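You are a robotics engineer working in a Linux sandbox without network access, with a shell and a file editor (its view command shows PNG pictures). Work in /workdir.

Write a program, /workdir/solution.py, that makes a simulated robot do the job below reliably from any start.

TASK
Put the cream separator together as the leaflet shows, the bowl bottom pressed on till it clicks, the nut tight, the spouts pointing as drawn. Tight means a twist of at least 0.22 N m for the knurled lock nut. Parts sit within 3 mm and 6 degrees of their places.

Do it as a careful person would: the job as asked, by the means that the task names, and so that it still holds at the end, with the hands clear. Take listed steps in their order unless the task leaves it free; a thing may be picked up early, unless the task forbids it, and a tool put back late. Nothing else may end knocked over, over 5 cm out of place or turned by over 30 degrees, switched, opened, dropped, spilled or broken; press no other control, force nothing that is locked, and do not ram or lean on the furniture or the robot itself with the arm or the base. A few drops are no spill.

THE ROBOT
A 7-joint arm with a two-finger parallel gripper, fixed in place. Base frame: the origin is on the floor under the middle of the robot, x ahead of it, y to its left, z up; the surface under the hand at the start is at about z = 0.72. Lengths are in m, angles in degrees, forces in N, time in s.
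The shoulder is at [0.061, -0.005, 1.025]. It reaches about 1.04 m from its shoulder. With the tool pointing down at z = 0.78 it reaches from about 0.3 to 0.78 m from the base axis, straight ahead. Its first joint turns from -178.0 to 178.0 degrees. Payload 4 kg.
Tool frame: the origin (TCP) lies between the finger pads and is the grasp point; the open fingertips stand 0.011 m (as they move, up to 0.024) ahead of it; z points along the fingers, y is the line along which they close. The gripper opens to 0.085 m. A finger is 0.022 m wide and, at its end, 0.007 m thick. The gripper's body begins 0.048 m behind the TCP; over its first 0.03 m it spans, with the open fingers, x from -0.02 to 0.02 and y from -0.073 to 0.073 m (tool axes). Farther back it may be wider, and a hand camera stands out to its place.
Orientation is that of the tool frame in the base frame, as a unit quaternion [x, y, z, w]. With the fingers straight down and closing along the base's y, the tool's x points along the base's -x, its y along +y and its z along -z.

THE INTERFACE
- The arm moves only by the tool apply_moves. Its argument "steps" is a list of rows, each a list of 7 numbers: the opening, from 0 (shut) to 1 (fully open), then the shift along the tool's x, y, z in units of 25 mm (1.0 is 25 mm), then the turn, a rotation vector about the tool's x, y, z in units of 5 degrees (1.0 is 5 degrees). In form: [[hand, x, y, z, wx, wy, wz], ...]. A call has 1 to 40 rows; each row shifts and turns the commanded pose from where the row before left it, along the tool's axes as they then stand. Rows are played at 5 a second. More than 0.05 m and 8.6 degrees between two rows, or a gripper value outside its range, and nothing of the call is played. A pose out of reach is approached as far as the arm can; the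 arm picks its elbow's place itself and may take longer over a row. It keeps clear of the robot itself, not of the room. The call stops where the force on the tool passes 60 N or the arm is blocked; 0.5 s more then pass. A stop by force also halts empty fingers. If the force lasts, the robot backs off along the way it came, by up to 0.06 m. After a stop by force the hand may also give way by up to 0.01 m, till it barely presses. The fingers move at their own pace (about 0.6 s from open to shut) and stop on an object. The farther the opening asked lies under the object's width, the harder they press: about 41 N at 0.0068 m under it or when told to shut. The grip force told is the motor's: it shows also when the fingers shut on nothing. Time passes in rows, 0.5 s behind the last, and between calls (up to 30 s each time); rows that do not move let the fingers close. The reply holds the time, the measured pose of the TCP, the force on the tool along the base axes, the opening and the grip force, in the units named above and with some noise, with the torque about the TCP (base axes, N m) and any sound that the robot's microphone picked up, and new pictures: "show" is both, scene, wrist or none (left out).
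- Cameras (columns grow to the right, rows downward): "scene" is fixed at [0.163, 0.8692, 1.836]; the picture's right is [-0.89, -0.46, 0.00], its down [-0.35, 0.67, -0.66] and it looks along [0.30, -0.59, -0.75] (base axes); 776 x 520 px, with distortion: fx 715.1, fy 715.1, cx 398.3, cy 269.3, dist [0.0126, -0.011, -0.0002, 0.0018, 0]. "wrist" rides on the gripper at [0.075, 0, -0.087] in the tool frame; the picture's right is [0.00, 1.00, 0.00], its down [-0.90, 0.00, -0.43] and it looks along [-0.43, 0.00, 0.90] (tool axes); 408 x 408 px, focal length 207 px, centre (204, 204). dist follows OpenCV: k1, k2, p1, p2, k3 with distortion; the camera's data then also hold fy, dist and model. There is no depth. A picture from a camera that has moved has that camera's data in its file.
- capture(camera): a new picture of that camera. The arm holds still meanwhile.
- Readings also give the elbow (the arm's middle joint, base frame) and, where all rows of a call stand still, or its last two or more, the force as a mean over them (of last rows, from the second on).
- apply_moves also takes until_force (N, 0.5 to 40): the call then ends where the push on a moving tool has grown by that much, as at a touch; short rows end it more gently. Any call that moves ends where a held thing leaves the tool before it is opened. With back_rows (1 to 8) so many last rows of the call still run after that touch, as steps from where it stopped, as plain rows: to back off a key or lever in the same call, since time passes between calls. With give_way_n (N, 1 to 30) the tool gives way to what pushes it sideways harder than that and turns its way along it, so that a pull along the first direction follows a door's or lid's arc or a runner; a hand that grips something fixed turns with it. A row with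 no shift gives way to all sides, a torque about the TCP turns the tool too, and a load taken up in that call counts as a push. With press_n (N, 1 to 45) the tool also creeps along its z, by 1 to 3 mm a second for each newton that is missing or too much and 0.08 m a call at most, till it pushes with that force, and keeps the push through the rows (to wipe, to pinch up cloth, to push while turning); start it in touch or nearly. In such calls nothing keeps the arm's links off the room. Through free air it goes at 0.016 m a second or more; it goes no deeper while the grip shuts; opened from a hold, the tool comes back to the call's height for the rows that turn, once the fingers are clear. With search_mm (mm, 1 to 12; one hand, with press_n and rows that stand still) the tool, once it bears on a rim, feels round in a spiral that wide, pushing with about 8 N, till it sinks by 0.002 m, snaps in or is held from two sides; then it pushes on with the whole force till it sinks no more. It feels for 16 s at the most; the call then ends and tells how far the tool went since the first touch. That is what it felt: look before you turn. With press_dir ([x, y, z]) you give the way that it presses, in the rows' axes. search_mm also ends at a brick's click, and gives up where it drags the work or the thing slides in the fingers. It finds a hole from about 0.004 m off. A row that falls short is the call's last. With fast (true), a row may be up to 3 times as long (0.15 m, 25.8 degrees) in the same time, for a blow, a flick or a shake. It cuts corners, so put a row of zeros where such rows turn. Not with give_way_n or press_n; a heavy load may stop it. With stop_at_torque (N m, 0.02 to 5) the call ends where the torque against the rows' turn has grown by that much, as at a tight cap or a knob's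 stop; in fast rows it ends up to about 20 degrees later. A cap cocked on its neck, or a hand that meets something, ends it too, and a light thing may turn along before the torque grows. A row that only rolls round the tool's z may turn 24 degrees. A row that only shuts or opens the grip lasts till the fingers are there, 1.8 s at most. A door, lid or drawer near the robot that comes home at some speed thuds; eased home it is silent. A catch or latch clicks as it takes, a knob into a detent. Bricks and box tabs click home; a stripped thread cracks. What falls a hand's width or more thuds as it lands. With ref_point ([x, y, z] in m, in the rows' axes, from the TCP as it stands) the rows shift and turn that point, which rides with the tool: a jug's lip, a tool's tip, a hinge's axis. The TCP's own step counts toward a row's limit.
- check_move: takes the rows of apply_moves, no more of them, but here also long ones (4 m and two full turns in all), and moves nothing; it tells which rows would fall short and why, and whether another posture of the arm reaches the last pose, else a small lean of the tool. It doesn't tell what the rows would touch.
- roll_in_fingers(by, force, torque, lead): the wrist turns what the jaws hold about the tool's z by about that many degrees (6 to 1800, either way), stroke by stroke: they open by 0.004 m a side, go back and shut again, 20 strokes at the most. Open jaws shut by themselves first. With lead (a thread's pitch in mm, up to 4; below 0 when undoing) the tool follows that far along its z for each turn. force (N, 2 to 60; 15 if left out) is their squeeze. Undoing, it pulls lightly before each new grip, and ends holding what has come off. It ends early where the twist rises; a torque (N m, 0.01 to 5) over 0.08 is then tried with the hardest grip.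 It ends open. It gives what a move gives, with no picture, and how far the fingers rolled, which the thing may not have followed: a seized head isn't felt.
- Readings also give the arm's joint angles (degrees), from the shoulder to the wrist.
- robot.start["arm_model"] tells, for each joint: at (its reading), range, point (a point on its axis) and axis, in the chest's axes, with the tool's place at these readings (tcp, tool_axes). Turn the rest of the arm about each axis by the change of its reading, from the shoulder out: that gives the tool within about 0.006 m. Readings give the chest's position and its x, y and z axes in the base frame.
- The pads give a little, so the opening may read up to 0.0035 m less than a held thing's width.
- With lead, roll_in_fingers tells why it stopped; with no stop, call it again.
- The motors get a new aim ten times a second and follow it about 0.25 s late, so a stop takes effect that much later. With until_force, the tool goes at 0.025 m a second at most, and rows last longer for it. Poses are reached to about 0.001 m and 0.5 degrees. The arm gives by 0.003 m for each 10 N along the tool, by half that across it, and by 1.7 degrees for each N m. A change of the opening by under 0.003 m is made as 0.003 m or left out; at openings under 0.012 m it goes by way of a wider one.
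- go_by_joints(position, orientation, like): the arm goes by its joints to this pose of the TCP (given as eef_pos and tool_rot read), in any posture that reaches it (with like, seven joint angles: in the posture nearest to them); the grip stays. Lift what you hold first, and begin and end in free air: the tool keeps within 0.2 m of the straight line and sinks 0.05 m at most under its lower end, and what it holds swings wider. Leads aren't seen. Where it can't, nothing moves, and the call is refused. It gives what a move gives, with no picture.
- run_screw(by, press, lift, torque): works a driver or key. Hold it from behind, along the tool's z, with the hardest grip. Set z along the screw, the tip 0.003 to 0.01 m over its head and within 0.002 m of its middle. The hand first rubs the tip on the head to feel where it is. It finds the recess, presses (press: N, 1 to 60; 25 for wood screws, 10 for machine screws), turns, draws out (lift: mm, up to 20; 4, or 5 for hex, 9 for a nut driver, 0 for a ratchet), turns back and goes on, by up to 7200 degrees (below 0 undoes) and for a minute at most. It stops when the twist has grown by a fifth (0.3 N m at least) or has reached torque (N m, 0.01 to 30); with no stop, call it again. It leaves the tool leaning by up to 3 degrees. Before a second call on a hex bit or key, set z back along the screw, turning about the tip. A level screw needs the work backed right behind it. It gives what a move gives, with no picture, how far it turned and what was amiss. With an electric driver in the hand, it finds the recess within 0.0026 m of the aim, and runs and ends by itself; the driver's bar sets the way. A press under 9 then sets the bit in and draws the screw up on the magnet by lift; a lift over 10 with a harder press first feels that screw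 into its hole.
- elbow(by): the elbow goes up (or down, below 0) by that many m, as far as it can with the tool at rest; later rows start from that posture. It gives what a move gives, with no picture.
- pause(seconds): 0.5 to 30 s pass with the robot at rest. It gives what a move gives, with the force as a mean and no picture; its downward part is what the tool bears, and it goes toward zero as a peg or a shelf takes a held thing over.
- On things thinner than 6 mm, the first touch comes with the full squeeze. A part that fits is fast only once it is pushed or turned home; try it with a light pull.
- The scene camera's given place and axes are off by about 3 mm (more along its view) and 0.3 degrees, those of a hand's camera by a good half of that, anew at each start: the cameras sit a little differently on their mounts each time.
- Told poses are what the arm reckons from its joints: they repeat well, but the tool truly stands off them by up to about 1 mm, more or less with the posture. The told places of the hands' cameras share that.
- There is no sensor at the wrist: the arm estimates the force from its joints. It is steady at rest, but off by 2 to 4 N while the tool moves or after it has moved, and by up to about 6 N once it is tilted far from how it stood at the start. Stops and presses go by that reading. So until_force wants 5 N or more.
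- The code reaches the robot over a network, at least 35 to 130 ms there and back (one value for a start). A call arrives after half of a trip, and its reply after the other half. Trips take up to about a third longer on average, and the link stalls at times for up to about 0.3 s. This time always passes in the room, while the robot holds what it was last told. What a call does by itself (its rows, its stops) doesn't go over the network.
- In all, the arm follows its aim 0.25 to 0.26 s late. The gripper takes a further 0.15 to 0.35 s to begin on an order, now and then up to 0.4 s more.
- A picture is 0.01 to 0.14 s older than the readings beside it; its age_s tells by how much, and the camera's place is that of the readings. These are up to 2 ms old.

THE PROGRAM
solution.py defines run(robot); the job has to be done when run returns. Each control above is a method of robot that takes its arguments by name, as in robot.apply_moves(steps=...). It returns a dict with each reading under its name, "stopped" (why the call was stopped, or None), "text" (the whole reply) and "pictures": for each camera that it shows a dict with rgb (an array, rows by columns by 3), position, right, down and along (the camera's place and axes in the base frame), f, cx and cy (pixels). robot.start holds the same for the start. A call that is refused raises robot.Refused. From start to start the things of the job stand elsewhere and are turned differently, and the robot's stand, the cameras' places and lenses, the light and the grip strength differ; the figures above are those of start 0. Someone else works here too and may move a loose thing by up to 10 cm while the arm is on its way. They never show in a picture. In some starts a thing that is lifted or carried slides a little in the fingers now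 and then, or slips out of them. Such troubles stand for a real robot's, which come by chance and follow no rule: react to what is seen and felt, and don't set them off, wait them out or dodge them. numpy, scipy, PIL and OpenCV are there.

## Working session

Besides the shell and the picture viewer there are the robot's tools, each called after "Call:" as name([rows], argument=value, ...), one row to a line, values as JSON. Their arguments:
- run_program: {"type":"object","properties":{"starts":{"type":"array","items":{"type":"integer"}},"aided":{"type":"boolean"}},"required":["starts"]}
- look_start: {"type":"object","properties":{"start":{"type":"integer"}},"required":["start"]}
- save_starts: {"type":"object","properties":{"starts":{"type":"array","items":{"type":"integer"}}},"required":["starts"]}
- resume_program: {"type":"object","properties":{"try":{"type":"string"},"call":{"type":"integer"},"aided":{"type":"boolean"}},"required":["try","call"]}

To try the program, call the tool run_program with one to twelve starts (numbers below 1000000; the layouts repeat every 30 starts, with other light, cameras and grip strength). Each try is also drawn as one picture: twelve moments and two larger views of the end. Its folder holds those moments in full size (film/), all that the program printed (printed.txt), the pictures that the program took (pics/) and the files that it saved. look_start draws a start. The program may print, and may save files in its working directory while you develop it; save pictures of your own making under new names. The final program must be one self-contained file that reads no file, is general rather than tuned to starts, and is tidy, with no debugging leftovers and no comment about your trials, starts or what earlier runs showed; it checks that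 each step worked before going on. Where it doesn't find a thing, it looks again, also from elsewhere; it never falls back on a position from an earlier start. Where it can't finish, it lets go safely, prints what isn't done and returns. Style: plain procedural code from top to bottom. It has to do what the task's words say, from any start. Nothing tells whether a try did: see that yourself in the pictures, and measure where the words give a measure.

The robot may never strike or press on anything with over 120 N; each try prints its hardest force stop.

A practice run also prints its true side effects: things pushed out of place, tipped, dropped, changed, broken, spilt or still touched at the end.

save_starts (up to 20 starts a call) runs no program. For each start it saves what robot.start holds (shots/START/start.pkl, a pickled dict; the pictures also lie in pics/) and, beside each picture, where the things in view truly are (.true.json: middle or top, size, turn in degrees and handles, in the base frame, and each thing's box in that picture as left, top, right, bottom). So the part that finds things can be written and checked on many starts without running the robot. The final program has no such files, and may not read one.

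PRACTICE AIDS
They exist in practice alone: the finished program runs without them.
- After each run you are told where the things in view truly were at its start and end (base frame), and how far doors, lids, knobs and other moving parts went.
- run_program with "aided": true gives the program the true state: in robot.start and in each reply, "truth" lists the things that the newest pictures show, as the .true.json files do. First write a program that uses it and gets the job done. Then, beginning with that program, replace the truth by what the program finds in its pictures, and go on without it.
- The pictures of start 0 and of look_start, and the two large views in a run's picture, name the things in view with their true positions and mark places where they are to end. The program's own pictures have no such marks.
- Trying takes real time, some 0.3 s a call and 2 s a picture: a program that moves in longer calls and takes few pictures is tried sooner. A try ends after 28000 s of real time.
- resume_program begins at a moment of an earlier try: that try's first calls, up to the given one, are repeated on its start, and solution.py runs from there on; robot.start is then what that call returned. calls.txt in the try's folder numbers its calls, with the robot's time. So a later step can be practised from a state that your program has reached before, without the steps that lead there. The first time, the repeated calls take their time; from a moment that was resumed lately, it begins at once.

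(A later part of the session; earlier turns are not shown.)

```bash
cd /workdir/dev; ls; wc -l src/*.py
```

```text
_res.py
bias.py
build.sh
bundle.py
cands.pkl
ed.py
ex1.py
ex2.py
ex3.py
ex4.py
found.pkl
geo.py
gm.py
hook.py
hough.py
kin.py
leaf.py
lg.py
m1.png
m2.png
m3.png
mont.py
off.py
p1.py
prof.py
pv.py
r.sh
rd.py
res.py
sh.py
sm.py
src
src_v1
src_v2
t1.py
t10.py
t11.py
t12.py
t13.py
t14.py
t15.py
t16.py
t17.py
t18.py
t19.py
t2.py
t20.py
t3.py
t4.py
t5.py
t6.py
t7.py
t8.py
t9.py
vis.py
x1.py
xlib.py
yaw.py
   27 src/a_head.py
  145 src/b_shapes.py
   82 src/c_geom.py
  214 src/d_vision.py
  202 src/e_find.py
  216 src/f_arm.py
  165 src/g_plan.py
  208 src/h_look.py
  255 src/i_steps.py
 1514 total
```

```bash
cd /workdir/dev; cat src/a_head.py src/b_shapes.py src/c_geom.py
```

```text
"""Assembles the cream separator as its leaflet shows.

Every part is described by its turned profile. The parts are found by fitting
their edges to pictures, taken in the order of the leaflet, measured in the
hand, set down by feel, and checked in their seats before the next one follows.
"""
import cv2
import numpy as np
from scipy.ndimage import maximum_filter
from scipy.optimize import linear_sum_assignment
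from scipy.spatial.transform import Rotation

MM = 0.001
UP = np.array([0.0, 0.0, 1.0])
DOWN = np.diag([1.0, -1.0, -1.0, 1.0])          # turns an upright frame into a tool that points down
TABLE = 0.72                                    # height of the table
TRAY = 0.007                                    # thickness of the mats
WALL = 0.6                                      # how far the wall's curtain is to the right of the base
SHOULDER = np.array([0.061, -0.005, 1.025])
WRIST = 0.31                                    # from the TCP back to the wrist
SPAN = 0.085                                    # the gripper's full opening
CELL = 0.003                                    # mesh of the grid on which parts are searched for
FAINT = 0.01                                    # slope of brightness at which an edge begins to count
SEEN = 0.35                                     # share of its edges that a picture has to show of a part

STATE = {}


# The parts, in mm from the middle of their feet. "solid" is the cross-section (radius, height),
# "rims" are circular edges (radius, height), "walls" are cylinders (radius, from, to), "lines"
# are straight edges, "tints" are circles (radius, height) of a known colour, and a "mark" is a
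# coloured stretch that tells how a part is turned. Some parts start on a "rack" of that height,
# and all are first looked for where they "rest" between two heights.
PARTS = {
    "base": dict(
        solid=[(0, 0), (56, 0), (51.5, 78), (43.2, 78), (43.2, 86), (4.3, 86), (4.3, 99), (3, 100), (0, 100)],
        rims=[(51.6, 77.8), (43.2, 85.8), (43.3, 78), (3.2, 100), (4.6, 86.2)], walls=[(4.3, 87, 98)],
        lines=[((-66, -74, 7), (66, -74, 7)), ((-66, 74, 7), (66, 74, 7)),
               ((-66, -74, 7), (-66, 74, 7)), ((66, -74, 7), (66, 74, 7))],
        tints=[(20, 86, "red"), (35, 86, "red")], mark=((61, -22, 47), (61, 22, 47), "black"), rests=(0, 0)),
    "bowl bottom": dict(
        solid=[(0, 0), (28, 0), (31, 9.3), (14.5, 20.4), (7.7, 20.4), (7.7, 71), (6.5, 72), (3.5, 72), (3.5, 40),
               (0, 40)],
        rims=[(31.1, 9.3), (3.5, 71.8), (14.6, 20.4), (6.6, 71.8)], walls=[(7.7, 22, 70)],
        tints=[(22, 16, "steel"), (1.5, 72, "dark")], rests=(0, 7)),
    "rubber ring": dict(
        solid=[(26.3, 1), (28.4, 0), (30.5, 1), (30.5, 3), (28.4, 4), (26.3, 3)],
        rims=[(30.6, 1.8), (26, 2)],
        tints=[(28.4, 3, "rubber"), (20, 3, "green")], rack=15, rests=(15, 15), reversible=True),
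    "cone disc": dict(
        solid=[(8.4, 8.5), (25, 0), (25, 2), (8.4, 10.5)],
        rims=[(25.1, 0.9), (8.4, 10.3)],
        tints=[(17, 6, "steel"), (2, 14, "green")], rack=18, rests=(18, 18)),
    "top disc": dict(
        solid=[(8.2, 8.5), (25, 0), (25, 2), (11.3, 10), (11.3, 21.4), (8.2, 21.4)],
        rims=[(25.1, 1.6), (8, 21.4), (11.4, 21.4)], walls=[(11.3, 12, 20)],
        tints=[(18, 6, "white")], rack=18, rests=(0, 18)),
    "bowl hood": dict(
        solid=[(27, 0), (30, 0), (30, 25.3), (15.6, 40), (15.6, 45.6), (11.3, 45.6), (11.3, 37), (27, 24)],
        rims=[(30.1, 25.2), (11.2, 45.6), (15.6, 45.4), (30, 0)], walls=[(30, 1, 24)],
        tints=[(22, 34, "steel"), (5, 46, "dark")], rests=(0, 7)),
    "lock nut": dict(
        solid=[(8.3, 0), (16, 0), (16, 10), (15.1, 12), (8.2, 12)],
        rims=[(15.1, 12), (8.2, 11.9), (16, 1.1), (8.4, 0.3)], walls=[(16.1, 1, 10)],
        tints=[(11.5, 12, "brass"), (3, 12, "dark")], rests=(0, 7), reversible=True),
    "skim milk spout": dict(
        solid=[(44, 0), (47.7, 0), (47.7, 54), (55, 54), (55, 77), (51.5, 77), (51.5, 59), (38, 59),
               (27, 73.2), (23.2, 73.2), (35, 56), (44, 56)],
        rims=[(55.2, 76.7), (51.4, 76.4), (23.2, 73), (27.2, 73.2), (47.7, 0), (54.8, 54.5)],
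        walls=[(55, 55, 76), (47.7, 1, 52)],
        lines=[((57, -13, 70), (121, -9, 58)), ((57, 13, 70), (121, 9, 58))],
        tints=[(44, 60, "blue"), (32, 67, "blue")], mark=((66, 0, 66), (114, 0, 58), "blue"), rests=(0, 7)),
    "cream spout": dict(
        solid=[(46, 0), (50, 0), (50, 5), (55, 5), (55, 29), (51.5, 29), (51.5, 10), (35.7, 10), (23.2, 23.2),
               (19.2, 23.2), (33, 7), (46, 7)],
        rims=[(55.3, 29), (51.3, 28.6), (19.1, 23), (23.4, 23.2), (35.7, 10), (54.5, 5.6)], walls=[(55.1, 6, 28)],
        lines=[((57, -10, 22), (121, -6, 10)), ((57, 10, 22), (121, 6, 10))],
        tints=[(29, 17, "yellow")], mark=((66, 0, 19), (114, 0, 10), "yellow"), rests=(0, 7)),
    "float chamber": dict(
        solid=[(2.5, 0), (50, 0), (50, 6), (55, 6), (55, 35), (51.5, 35), (51.5, 10), (33, 10), (33, 15),
               (30, 15), (30, 10), (2.5, 10)],
        rims=[(55.3, 35), (51.3, 34.4), (2.6, 9.9), (33, 15.3), (55, 6.4)], walls=[(55.1, 7, 34)],
        tints=[(15, 10, "steel")], rests=(0, 7)),
    "float": dict(
        solid=[(0, 0), (28, 0), (28, 14), (8, 15), (8, 17), (0, 17)],
        rims=[(27.8, 13.8), (27.6, 1.2)], walls=[(27.9, 2, 13)],
        tints=[(18, 15, "orange"), (4, 17, "orange")], rests=(0, 7)),
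    "milk tank": dict(
        solid=[(5.5, 0), (50, 0), (50, 5), (58, 6), (74, 22), (80.5, 82), (76.8, 82), (70, 24), (55, 9), (11, 9),
               (8.5, 20.5), (5.5, 20.5)],
        rims=[(81, 82), (76.4, 82), (5.5, 20.5)],
        tints=[(35, 9, "steel"), (2, 20.5, "dark")], rests=(0, 7)),
    "tap pin": dict(
        solid=[(0, 0), (4, 0), (4, 13), (9.6, 13), (9.6, 16), (4, 21), (4, 79), (9.6, 80), (9.6, 97), (0, 97)],
        rims=[(9.6, 95.5), (9.4, 79.5), (9.8, 15)], walls=[(9.6, 81, 94), (4, 22, 78)],
        tints=[(5, 97, "black"), (2, 60, "black"), (2, 35, "black")], rack=8, rests=(6, 9)),
    "peg": dict(solid=[(0, 0), (12, 0), (12, 32), (0, 32)], rims=[(12, 32)]),
    "rails": dict(solid=[(0, 0), (38, 0), (38, 15), (0, 15)], rims=[(38, 15)]),
    "finger pads": dict(
        solid=[(0, 0)], rims=[],
        lines=[((x, side * y, z), (u, side * v, w)) for side in (-1, 1) for x, y, z, u, v, w in (
            (-11, 42.8, 5, -11, 42.8, -21), (-10, 41.3, 7, 11, 40.9, 7),
            (11.3, 41, 7, 11.3, 50, 7), (11, 44, 7, 11, 44, -24))]),
}

# The parts in the order of the leaflet.
ORDER = ["bowl bottom", "rubber ring"] + 6 * ["cone disc"] + [
    "top disc", "bowl hood", "lock nut", "skim milk spout", "cream spout", "float chamber", "float",
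    "milk tank", "tap pin"]

# The room that a part takes, as upright cylinders (offset along x, radius, from, to), where one is too coarse.
BULK = {
    "base": [(0, 57, 0, 86), (0, 5, 0, 100), (0, 90, 0, 9), (40, 38, 0, 50)],
    "bowl bottom": [(0, 31, 0, 20), (0, 8, 0, 72)],
    "top disc": [(0, 25, 0, 8), (0, 12, 0, 22)],
    "bowl hood": [(0, 30, 0, 30), (0, 18, 0, 46)],
    "skim milk spout": [(0, 56, 0, 77), (66, 14, 54, 72), (88, 14, 52, 68), (110, 14, 48, 64)],
    "cream spout": [(0, 56, 0, 29), (66, 12, 6, 24), (88, 12, 4, 20), (110, 14, 0, 16)],
}

# How the parts are held, in mm and the best way first: by a stretch of that "width", across the middle or
# on a "wall" of that radius, at the height "waist" and with the fingertips "depth" beyond it. The jaws open
# by "play", and the hand may lean from the part's axis by "slant" degrees.
GRIPS = {
    "bowl bottom": [dict(width=15.4, waist=34, depth=12, play=14, slant=90)],
    "rubber ring": [dict(width=6, wall=28.4, waist=2, depth=depth, play=7, slant=30) for depth in (4.5, 1.2)],
    "cone disc": [dict(width=50, waist=1, depth=depth, play=10, slant=180) for depth in (8, 4, 0.4)],
    "top disc": [dict(width=22, waist=17, depth=5, play=14, slant=30),
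                 dict(width=50, waist=1, depth=5, play=10, slant=180)],
    "bowl hood": [dict(width=60, waist=16, depth=depth, play=10, slant=180) for depth in (8, 2)],
    "lock nut": [dict(width=32, waist=7, depth=depth, play=10, slant=90) for depth in (4.5, 1, -1)],
    "skim milk spout": [dict(width=4, wall=53, waist=70, depth=8, play=10, slant=45)],
    "cream spout": [dict(width=4, wall=53, waist=22, depth=9, play=10, slant=45)],
    "float chamber": [dict(width=4, wall=53, waist=26, depth=11, play=12, slant=45)],
    "float": [dict(width=56, waist=9, depth=depth, play=9, slant=180) for depth in (6, 1.5)],
    "milk tank": [dict(width=5, wall=78, waist=70, depth=12, play=16, slant=45)],
    "tap pin": [dict(width=19, waist=87, depth=depth, play=14, slant=90) for depth in (9, 4)],
}
SQUEEZE = 9                                     # the jaws shut by so many mm under the width

# Where the parts go: the part that takes them, the height of their feet over the table in mm when they
# are seated and when they begin to fit closely, how far over the seat the fingertips have to stay
# ("floor"), which way they point from the base's front, and how far the hand may lean, if not 30 degrees.
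SEATS = {
    "bowl bottom": dict(on="base", height=87.7, mouth=100),
    "rubber ring": dict(on="bowl bottom", height=96.5, mouth=121, floor=23),
    "cone disc": dict(on="bowl bottom", height=100, mouth=152, floor=2),
    "top disc": dict(on="bowl bottom", height=120.6, mouth=152),
    "bowl hood": dict(on="bowl bottom", height=100.3, mouth=123),
    "lock nut": dict(on="bowl bottom", height=157, mouth=160),
    "skim milk spout": dict(on="bowl hood", height=78, mouth=90, points=-90),
    "cream spout": dict(on="skim milk spout", height=147.7, mouth=155, points=0),
    "float chamber": dict(on="cream spout", height=170, mouth=177),
    "float": dict(on="float chamber", height=179.8, mouth=186, floor=7.2),
    "milk tank": dict(on="float chamber", height=199.5, mouth=205),
    "tap pin": dict(on="milk tank", height=207, mouth=220, slant=75),
}
DISC_STEP = 3.45                                # by so many mm each cone disc sits over the one before
NUT_TRAVEL, NUT_PITCH = 11, 2                   # mm that the nut goes down its thread, in all and with each turn
NUT_TWIST = 0.35                                # N m

# Ranges of log(red / green), log(blue / green) and log(brightness).
TINTS = dict(
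    black=((-0.3, -0.2, -9), (0.3, 0.5, -0.7)), dark=((-9, -9, -9), (9, 9, -0.6)),
    blue=((-2, 0.25, -9), (-0.35, 1, 1)), brass=((0.05, -1.6, -1.4), (0.5, -0.6, 1)),
    green=((-0.7, -0.2, -1.5), (-0.1, 0.05, 1)), orange=((0.18, -1.5, -0.4), (0.7, -0.25, 1)),
    red=((0.45, -0.2, -1.3), (1.4, 0.15, 1)), rubber=((0.22, -0.35, -1), (0.9, 0, 1)),
    steel=((-0.12, -0.08, -1.2), (0.08, 0.08, 1)), white=((-0.07, -0.07, -0.3), (0.07, 0.07, 1)),
    yellow=((0, -1.6, -9), (0.35, -0.35, 1)))

# The leaflet: its width, and how far back and up its upper edge lies from the lower one.
SHEET = (0.42, 0.177, 0.238)
def rot(vector):
    return cv2.Rodrigues(np.asarray(vector, float))[0]


def rot_z(degrees):
    return rot(UP * np.radians(degrees))


def rotvec(matrix):
    return Rotation.from_matrix(matrix).as_rotvec()


def pose(position=(0, 0, 0), axes=np.eye(3)):
    frame = np.eye(4)
    frame[:3, :3], frame[:3, 3] = axes, position
    return frame


def inverse(frame):
    return pose(-frame[:3, :3].T @ frame[:3, 3], frame[:3, :3].T)


def apply(frame, points):
    return points @ frame[:3, :3].T + frame[:3, 3]


def shifted(frame, by):
    return pose(frame[:3, 3] + by, frame[:3, :3])


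def at_height(frame, height):
    return shifted(frame, UP * (height - frame[2, 3]))


def wrap(degrees):
    return (degrees + 180) % 360 - 180


def heading(frame):
    return np.degrees(np.arctan2(frame[1, 0] - frame[0, 1], frame[0, 0] + frame[1, 1]))


def lean(frame):
    return np.degrees(np.arccos(np.clip(frame[2, 2], -1, 1)))


def apart(a, b):
    return np.linalg.norm(a[:2, 3] - b[:2, 3])


def circle(radius, height, count):
    angle = np.linspace(0, 2 * np.pi, count, endpoint=False)
    return np.c_[radius * np.cos(angle), radius * np.sin(angle), np.full(count, height)]


def middle(name, frame):
    return apply(frame, UP * PARTS[name]["height"] / 2)


def extent(name, frame):
    """The heights of the part's lowest and highest point."""
    radius, height = np.transpose(PARTS[name]["solid"]) * MM
    centres, out = frame[2, 3] + height * frame[2, 2], radius * np.hypot(*frame[:2, 2])
    return (centres - out).min(), (centres + out).max()


def fingertip(width):
    """How far the fingertips stand ahead of the TCP at this opening."""
    return np.sqrt(0.0571 ** 2 - (width / 2 - 0.0049) ** 2) - 0.0325


def hand_boxes(width):
    """Pads, finger links and body of the gripper as boxes (low and high corner) in the tool frame."""
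    tip, gap = fingertip(width), width / 2
    boxes = [((-0.02, -0.073, -0.1), (0.02, 0.073, -0.053))]
    for half, near, far, back, front in ((0.0112, 0, 0.0075, 0.042, 0), (0.0112, 0, 0.015, 0.05, 0.022),
                                         (0.0135, 0.005, 0.036, 0.075, 0.046)):
        boxes.append(((-half, gap + near, tip - back), (half, gap + far, tip - front)))
        boxes.append(((-half, -gap - far, tip - back), (half, -gap - near, tip - front)))
    return np.array(boxes)
```

```bash
cd /workdir/dev; cat src/d_vision.py
```

```text
def prepare_parts():
    """Adds to each part its size, a raster of its cross-section and points along its edges."""
    for name, part in PARTS.items():
        solid = np.array(part["solid"], float)
        part["bulk"] = BULK.get(name, [(0, solid[:, 0].max(), 0, solid[:, 1].max())])
        part["radius"], part["height"] = solid.max(0) * MM
        raster = np.zeros((300, 200), np.uint8)
        cv2.fillPoly(raster, [np.int32(np.round(solid * 2 + [0, 4]))], 1)
        part["raster"] = cv2.erode(raster, np.ones((3, 3), np.uint8)) > 0
        points, along = [], []
        for radius, height in part["rims"]:
            ring = circle(radius, height, int(np.clip(2.4 * radius, 16, 96)))
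            points.append(ring)
            along.append(np.cross(UP, ring) / radius)
        for a, b in np.array(part.get("lines", []), float):
            length = np.linalg.norm(b - a)
            points.append(np.linspace(a, b, int(np.clip(length / 3, 9, 30)))[1:-1])
            along.append(np.tile((b - a) / length, (len(points[-1]), 1)))
        part["edge"] = np.concatenate([np.full(len(p), i) for i, p in enumerate(points)])
        part["points"], part["along"] = np.vstack(points) * MM, np.vstack(along)


def make_view(picture, tool=None, width=None):
    """A picture with its camera; a wrist picture also has the hand that hides part of it."""
    axes = np.array([picture["right"], picture["down"], picture["along"]], float).T
    rgb = np.asarray(picture["rgb"], np.float32) / 255
    tone = cv2.GaussianBlur(0.7 * np.arcsin(np.sqrt(0.04 + 0.92 * rgb)), (0, 0), 0.7)
    return dict(told=pose(picture["position"], Rotation.from_matrix(axes).as_matrix()), tool=tool, width=width,
                rgb=rgb, tone=tone, dx=cv2.Scharr(tone, -1, 1, 0) / 32, dy=cv2.Scharr(tone, -1, 0, 1) / 32,
                focal=np.array([picture["f"], picture.get("fy", picture["f"])]),
                centre=np.array([picture["cx"], picture["cy"]]) - 0.5, dist=picture.get("dist"))


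def camera(view):
    return view["told"] if view["tool"] is None else view["told"] @ STATE["mount"]


def project(view, points):
    local = apply(inverse(camera(view)), points)
    xy = local[..., :2] / np.maximum(local[..., 2:], 0.01)
    if view["dist"] is not None:
        k1, k2, p1, p2, k3 = view["dist"]
        x, y = np.clip(xy[..., 0], -2, 2), np.clip(xy[..., 1], -2, 2)
        r2 = x * x + y * y
        gain = 1 + r2 * (k1 + r2 * (k2 + r2 * k3))
        xy = np.stack([x * gain + 2 * p1 * x * y + p2 * (r2 + 2 * x * x),
                       y * gain + 2 * p2 * x * y + p1 * (r2 + 2 * y * y)], -1)
    return xy * view["focal"] + view["centre"]


def sample(image, pixels):
    return cv2.remap(image, pixels.astype(np.float32), None, cv2.INTER_LINEAR, borderMode=cv2.BORDER_REPLICATE)


def behind_part(name, frame, points, eye):
    """Which points the part, standing at this frame, hides from the eye."""
    part = PARTS[name]
    start = apply(inverse(frame), points)
    way = apply(inverse(frame), eye) - start
    way /= np.linalg.norm(way, axis=1, keepdims=True)
    nearest = ((UP * part["height"] / 2 - start) * way).sum(1)
    size = np.hypot(part["radius"], part["height"] / 2)
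    first, last = np.maximum(nearest - size, 1.5 * MM), np.maximum(nearest + size, 1.5 * MM)
    steps = first[:, None] + (last - first)[:, None] * np.linspace(0, 1, 48) ** 1.5
    ray = start[:, None] + way[:, None] * steps[..., None]
    column = np.minimum(np.hypot(ray[..., 0], ray[..., 1]) * 2000 + 0.5, 199).astype(int)
    row = np.clip(ray[..., 2] * 2000 + 4.5, 0, 299).astype(int)
    return part["raster"][row, column].any(1)


def behind_spout(name, frame, points, eye):
    """Which points the spout of such a part hides from the eye."""
    hidden = np.zeros(len(points), bool)
    way = (eye - points) / np.linalg.norm(eye - points, axis=1, keepdims=True)
    for offset, radius, low, high in PARTS[name]["bulk"][1:] if "spout" in name else []:
        centre = apply(frame, np.array([offset, 0, (low + high) / 2]) * MM) - points
        hidden |= ((centre * way).sum(1) > 0) & (np.linalg.norm(np.cross(centre, way), axis=1) < 1.2 * radius * MM)
    return hidden


def in_sight(view, points):
    """Which points lie in the picture and are not hidden by the gripper."""
    pixels = project(view, points)
    rows, columns = view["rgb"].shape[:2]
    free = (pixels > 3).all(1) & (pixels < [columns - 4, rows - 4]).all(1)
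    if view["tool"] is None:
        return free
    eye = apply(inverse(view["tool"]), camera(view)[:3, 3])
    way = apply(inverse(view["tool"]), points) - eye + 1e-9
    for low, high in hand_boxes(view["width"]):
        a, b = (low - 1.2 * MM - eye) / way, (high + 1.2 * MM - eye) / way
        free &= np.minimum(a, b).max(1) > np.minimum(np.maximum(a, b).min(1), 1)
    return free & (pixels[:, 1] < 0.8 * rows)


def visible_edges(name, frame, view, cover=(), lines_only=False):
    """Points on the part's edges and outline that this view shows, their directions and edge numbers."""
    part = PARTS[name]
    eye = camera(view)[:3, 3]
    x, y, _ = apply(inverse(frame), eye)
    points, along, edge = [part["points"]], [part["along"]], [part["edge"]]
    for number, (radius, low, high) in enumerate(part.get("walls", [])):
        if np.hypot(x, y) > 1.3 * radius * MM:
            heights = np.linspace(low, high, int((high - low) / 3) + 2)
            for side in (-1, 1):
                angle = np.arctan2(y, x) + side * np.arccos(radius * MM / np.hypot(x, y))
                points.append((np.outer(heights, UP) + radius * np.array([np.cos(angle), np.sin(angle), 0])) * MM)
                along.append(np.tile(UP, (len(heights), 1)))
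                edge.append(np.full(len(heights), -1 - number))
    points, along, edge = np.vstack(points), np.vstack(along), np.concatenate(edge)
    world = apply(frame, points)
    free = in_sight(view, world) & (edge >= len(part["rims"]) if lines_only else True)
    for other, place in [(name, frame), *cover]:
        if free.any():
            free[free] = ~behind_part(other, place, world[free], eye)
    for other, place in cover:
        free &= ~behind_spout(other, place, world, eye)
    return points[free], along[free], edge[free]


def edge_profiles(name, frame, view, offsets, cover, lines_only=False):
    """The edge strength across each visible edge point, and how the point moves with the part's pose."""
    points, along, edge = visible_edges(name, frame, view, cover, lines_only)
    if len(points) < 8:
        return None
    world = apply(frame, points)
    pixels = project(view, world)
    tangent = project(view, apply(frame, points + along * 1e-4)) - pixels
    tangent /= np.linalg.norm(tangent, axis=1, keepdims=True) + 1e-12
    normal = tangent[:, ::-1] * [1, -1]
    across = pixels[:, None] + normal[:, None] * offsets[:, None]
    dx, dy = sample(view["dx"], across), sample(view["dy"], across)
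    crossing = np.linalg.norm(dx * normal[:, None, :1] + dy * normal[:, None, 1:], axis=2)
    running = np.linalg.norm(dx * tangent[:, None, :1] + dy * tangent[:, None, 1:], axis=2)
    slope = np.stack([((project(view, world + step) - pixels) * normal).sum(1) for step in np.eye(3) * 1e-4], 1) * 1e4
    slope = np.c_[slope, np.cross(world - middle(name, frame), slope) @ frame[:3, :3]]
    return dict(points=points, edge=edge, crossing=crossing, strength=np.maximum(crossing - 1.5 * running, 0),
                slope=slope)


def moved(name, frame, change):
    """The part shifted along the base axes and turned about its own axes through its middle."""
    pivot = pose(UP * PARTS[name]["height"] / 2)
    return shifted(frame @ pivot @ pose(axes=rot(change[3:])) @ inverse(pivot), change[:3])


def nearest_edges(profile, offsets):
    """For each point the offset in pixels of the nearest edge, and the trust in it."""
    crossing = profile["crossing"]
    peak = np.zeros(crossing.shape, bool)
    peak[:, 1:-1] = (crossing[:, 1:-1] >= crossing[:, :-2]) & (crossing[:, 1:-1] > crossing[:, 2:])
    trust = peak * profile["strength"] / (profile["strength"] + FAINT)
    best = np.clip((trust * np.exp(-offsets ** 2 / 3)).argmax(1), 1, len(offsets) - 2)
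    rows = np.arange(len(best))
    before, at, after = crossing[rows, best - 1], crossing[rows, best], crossing[rows, best + 1]
    between = np.clip(0.5 * (before - after) / np.minimum(before - 2 * at + after, -1e-9), -0.5, 0.5)
    return offsets[best] + between * (offsets[1] - offsets[0]), trust[rows, best]


def fit(name, guess, views, shift=3, rise=2, tilt=2, spin=0, cover=()):
    """Fits the part to the views from a guess that is off by about so many mm and degrees.

    Gives the pose, the share of its visible edges that the pictures bear out, and the matched edges.
    """
    spread = np.r_[np.array([shift, shift, rise]) * MM, np.radians([tilt, tilt, spin])] + 1e-6
    random = np.random.default_rng(0)
    frame, total = guess, np.zeros(6)
    for scale in (1.0, 0.3):
        offsets = np.arange(-14, 14.1, 0.5)
        profiles = [p for p in (edge_profiles(name, frame, view, offsets, cover) for view in views) if p]
        if not profiles:
            return guess, 0.0, []
        strength = np.vstack([p["strength"] for p in profiles])
        slope = np.vstack([p["slope"] for p in profiles])
        keep = random.permutation(len(slope))[:500]
        strength, slope = strength[keep] / (strength[keep] + 2 * FAINT), slope[keep]
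        mean, sigma = np.zeros(6), spread * scale
        for blur in (2.5, 2, 1.5, 1, 0.5)[0 if scale == 1 else 2:]:
            table = cv2.GaussianBlur(strength, (0, 1), blur * scale ** 0.5)
            trials = mean + sigma * random.normal(size=(400, 6))
            trials[0] = mean
            index = np.clip(np.rint(trials @ slope.T * 2) + len(offsets) // 2, 0, len(offsets) - 1).astype(int)
            merit = table[np.arange(len(slope)), index].mean(1) - 0.004 * (((total + trials) / spread) ** 2).sum(1)
            best = trials[np.argsort(-merit)[:20]]
            mean, sigma = best[:6].mean(0), best.std(0) + 0.05 * spread * scale
        frame, total = moved(name, frame, mean), total + mean
    offsets = np.arange(-2.5, 2.6, 0.5)
    for _ in range(3):
        profiles = [p for p in (edge_profiles(name, frame, view, offsets, cover) for view in views) if p]
        if not profiles:
            return guess, 0.0, []
        for profile in profiles:
            profile["miss"], profile["trust"] = nearest_edges(profile, offsets)
        slope, miss, trust = (np.concatenate([p[key] for p in profiles]) for key in ("slope", "miss", "trust"))
        change = np.zeros(6)
        for _ in range(4):
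            weight = trust / (1 + ((miss - slope @ change) / 0.6) ** 2)
            change = np.linalg.solve(slope.T @ (slope * weight[:, None]) + np.diag(spread ** -2),
                                     slope.T @ (weight * miss) - total / spread ** 2)
        frame, total = moved(name, frame, change), total + change
    return frame, float(np.mean(trust * np.exp(-(miss - slope @ change) ** 2))), profiles


def calibrate(views):
    """Finds how the wrist camera sits on its mount from where it sees the open finger pads."""
    mounts = np.array([inverse(view["tool"]) @ view["told"] for view in views])
    told = pose(mounts[:, :3, 3].mean(0), Rotation.from_matrix(mounts[:, :3, :3]).mean().as_matrix())
    in_tool = [dict(view, tool=None, told=told) for view in views]
    starts = [pose(told[:3, 2] * depth) for depth in (-0.005, 0, 0.005)]
    pads, score, _ = max((fit("finger pads", start, in_tool, 3, 3, 0) for start in starts), key=lambda f: f[1])
    STATE["eye"] = inverse(pads) @ told
    STATE["mount"] = inverse(told) @ STATE["eye"]
    return score
```

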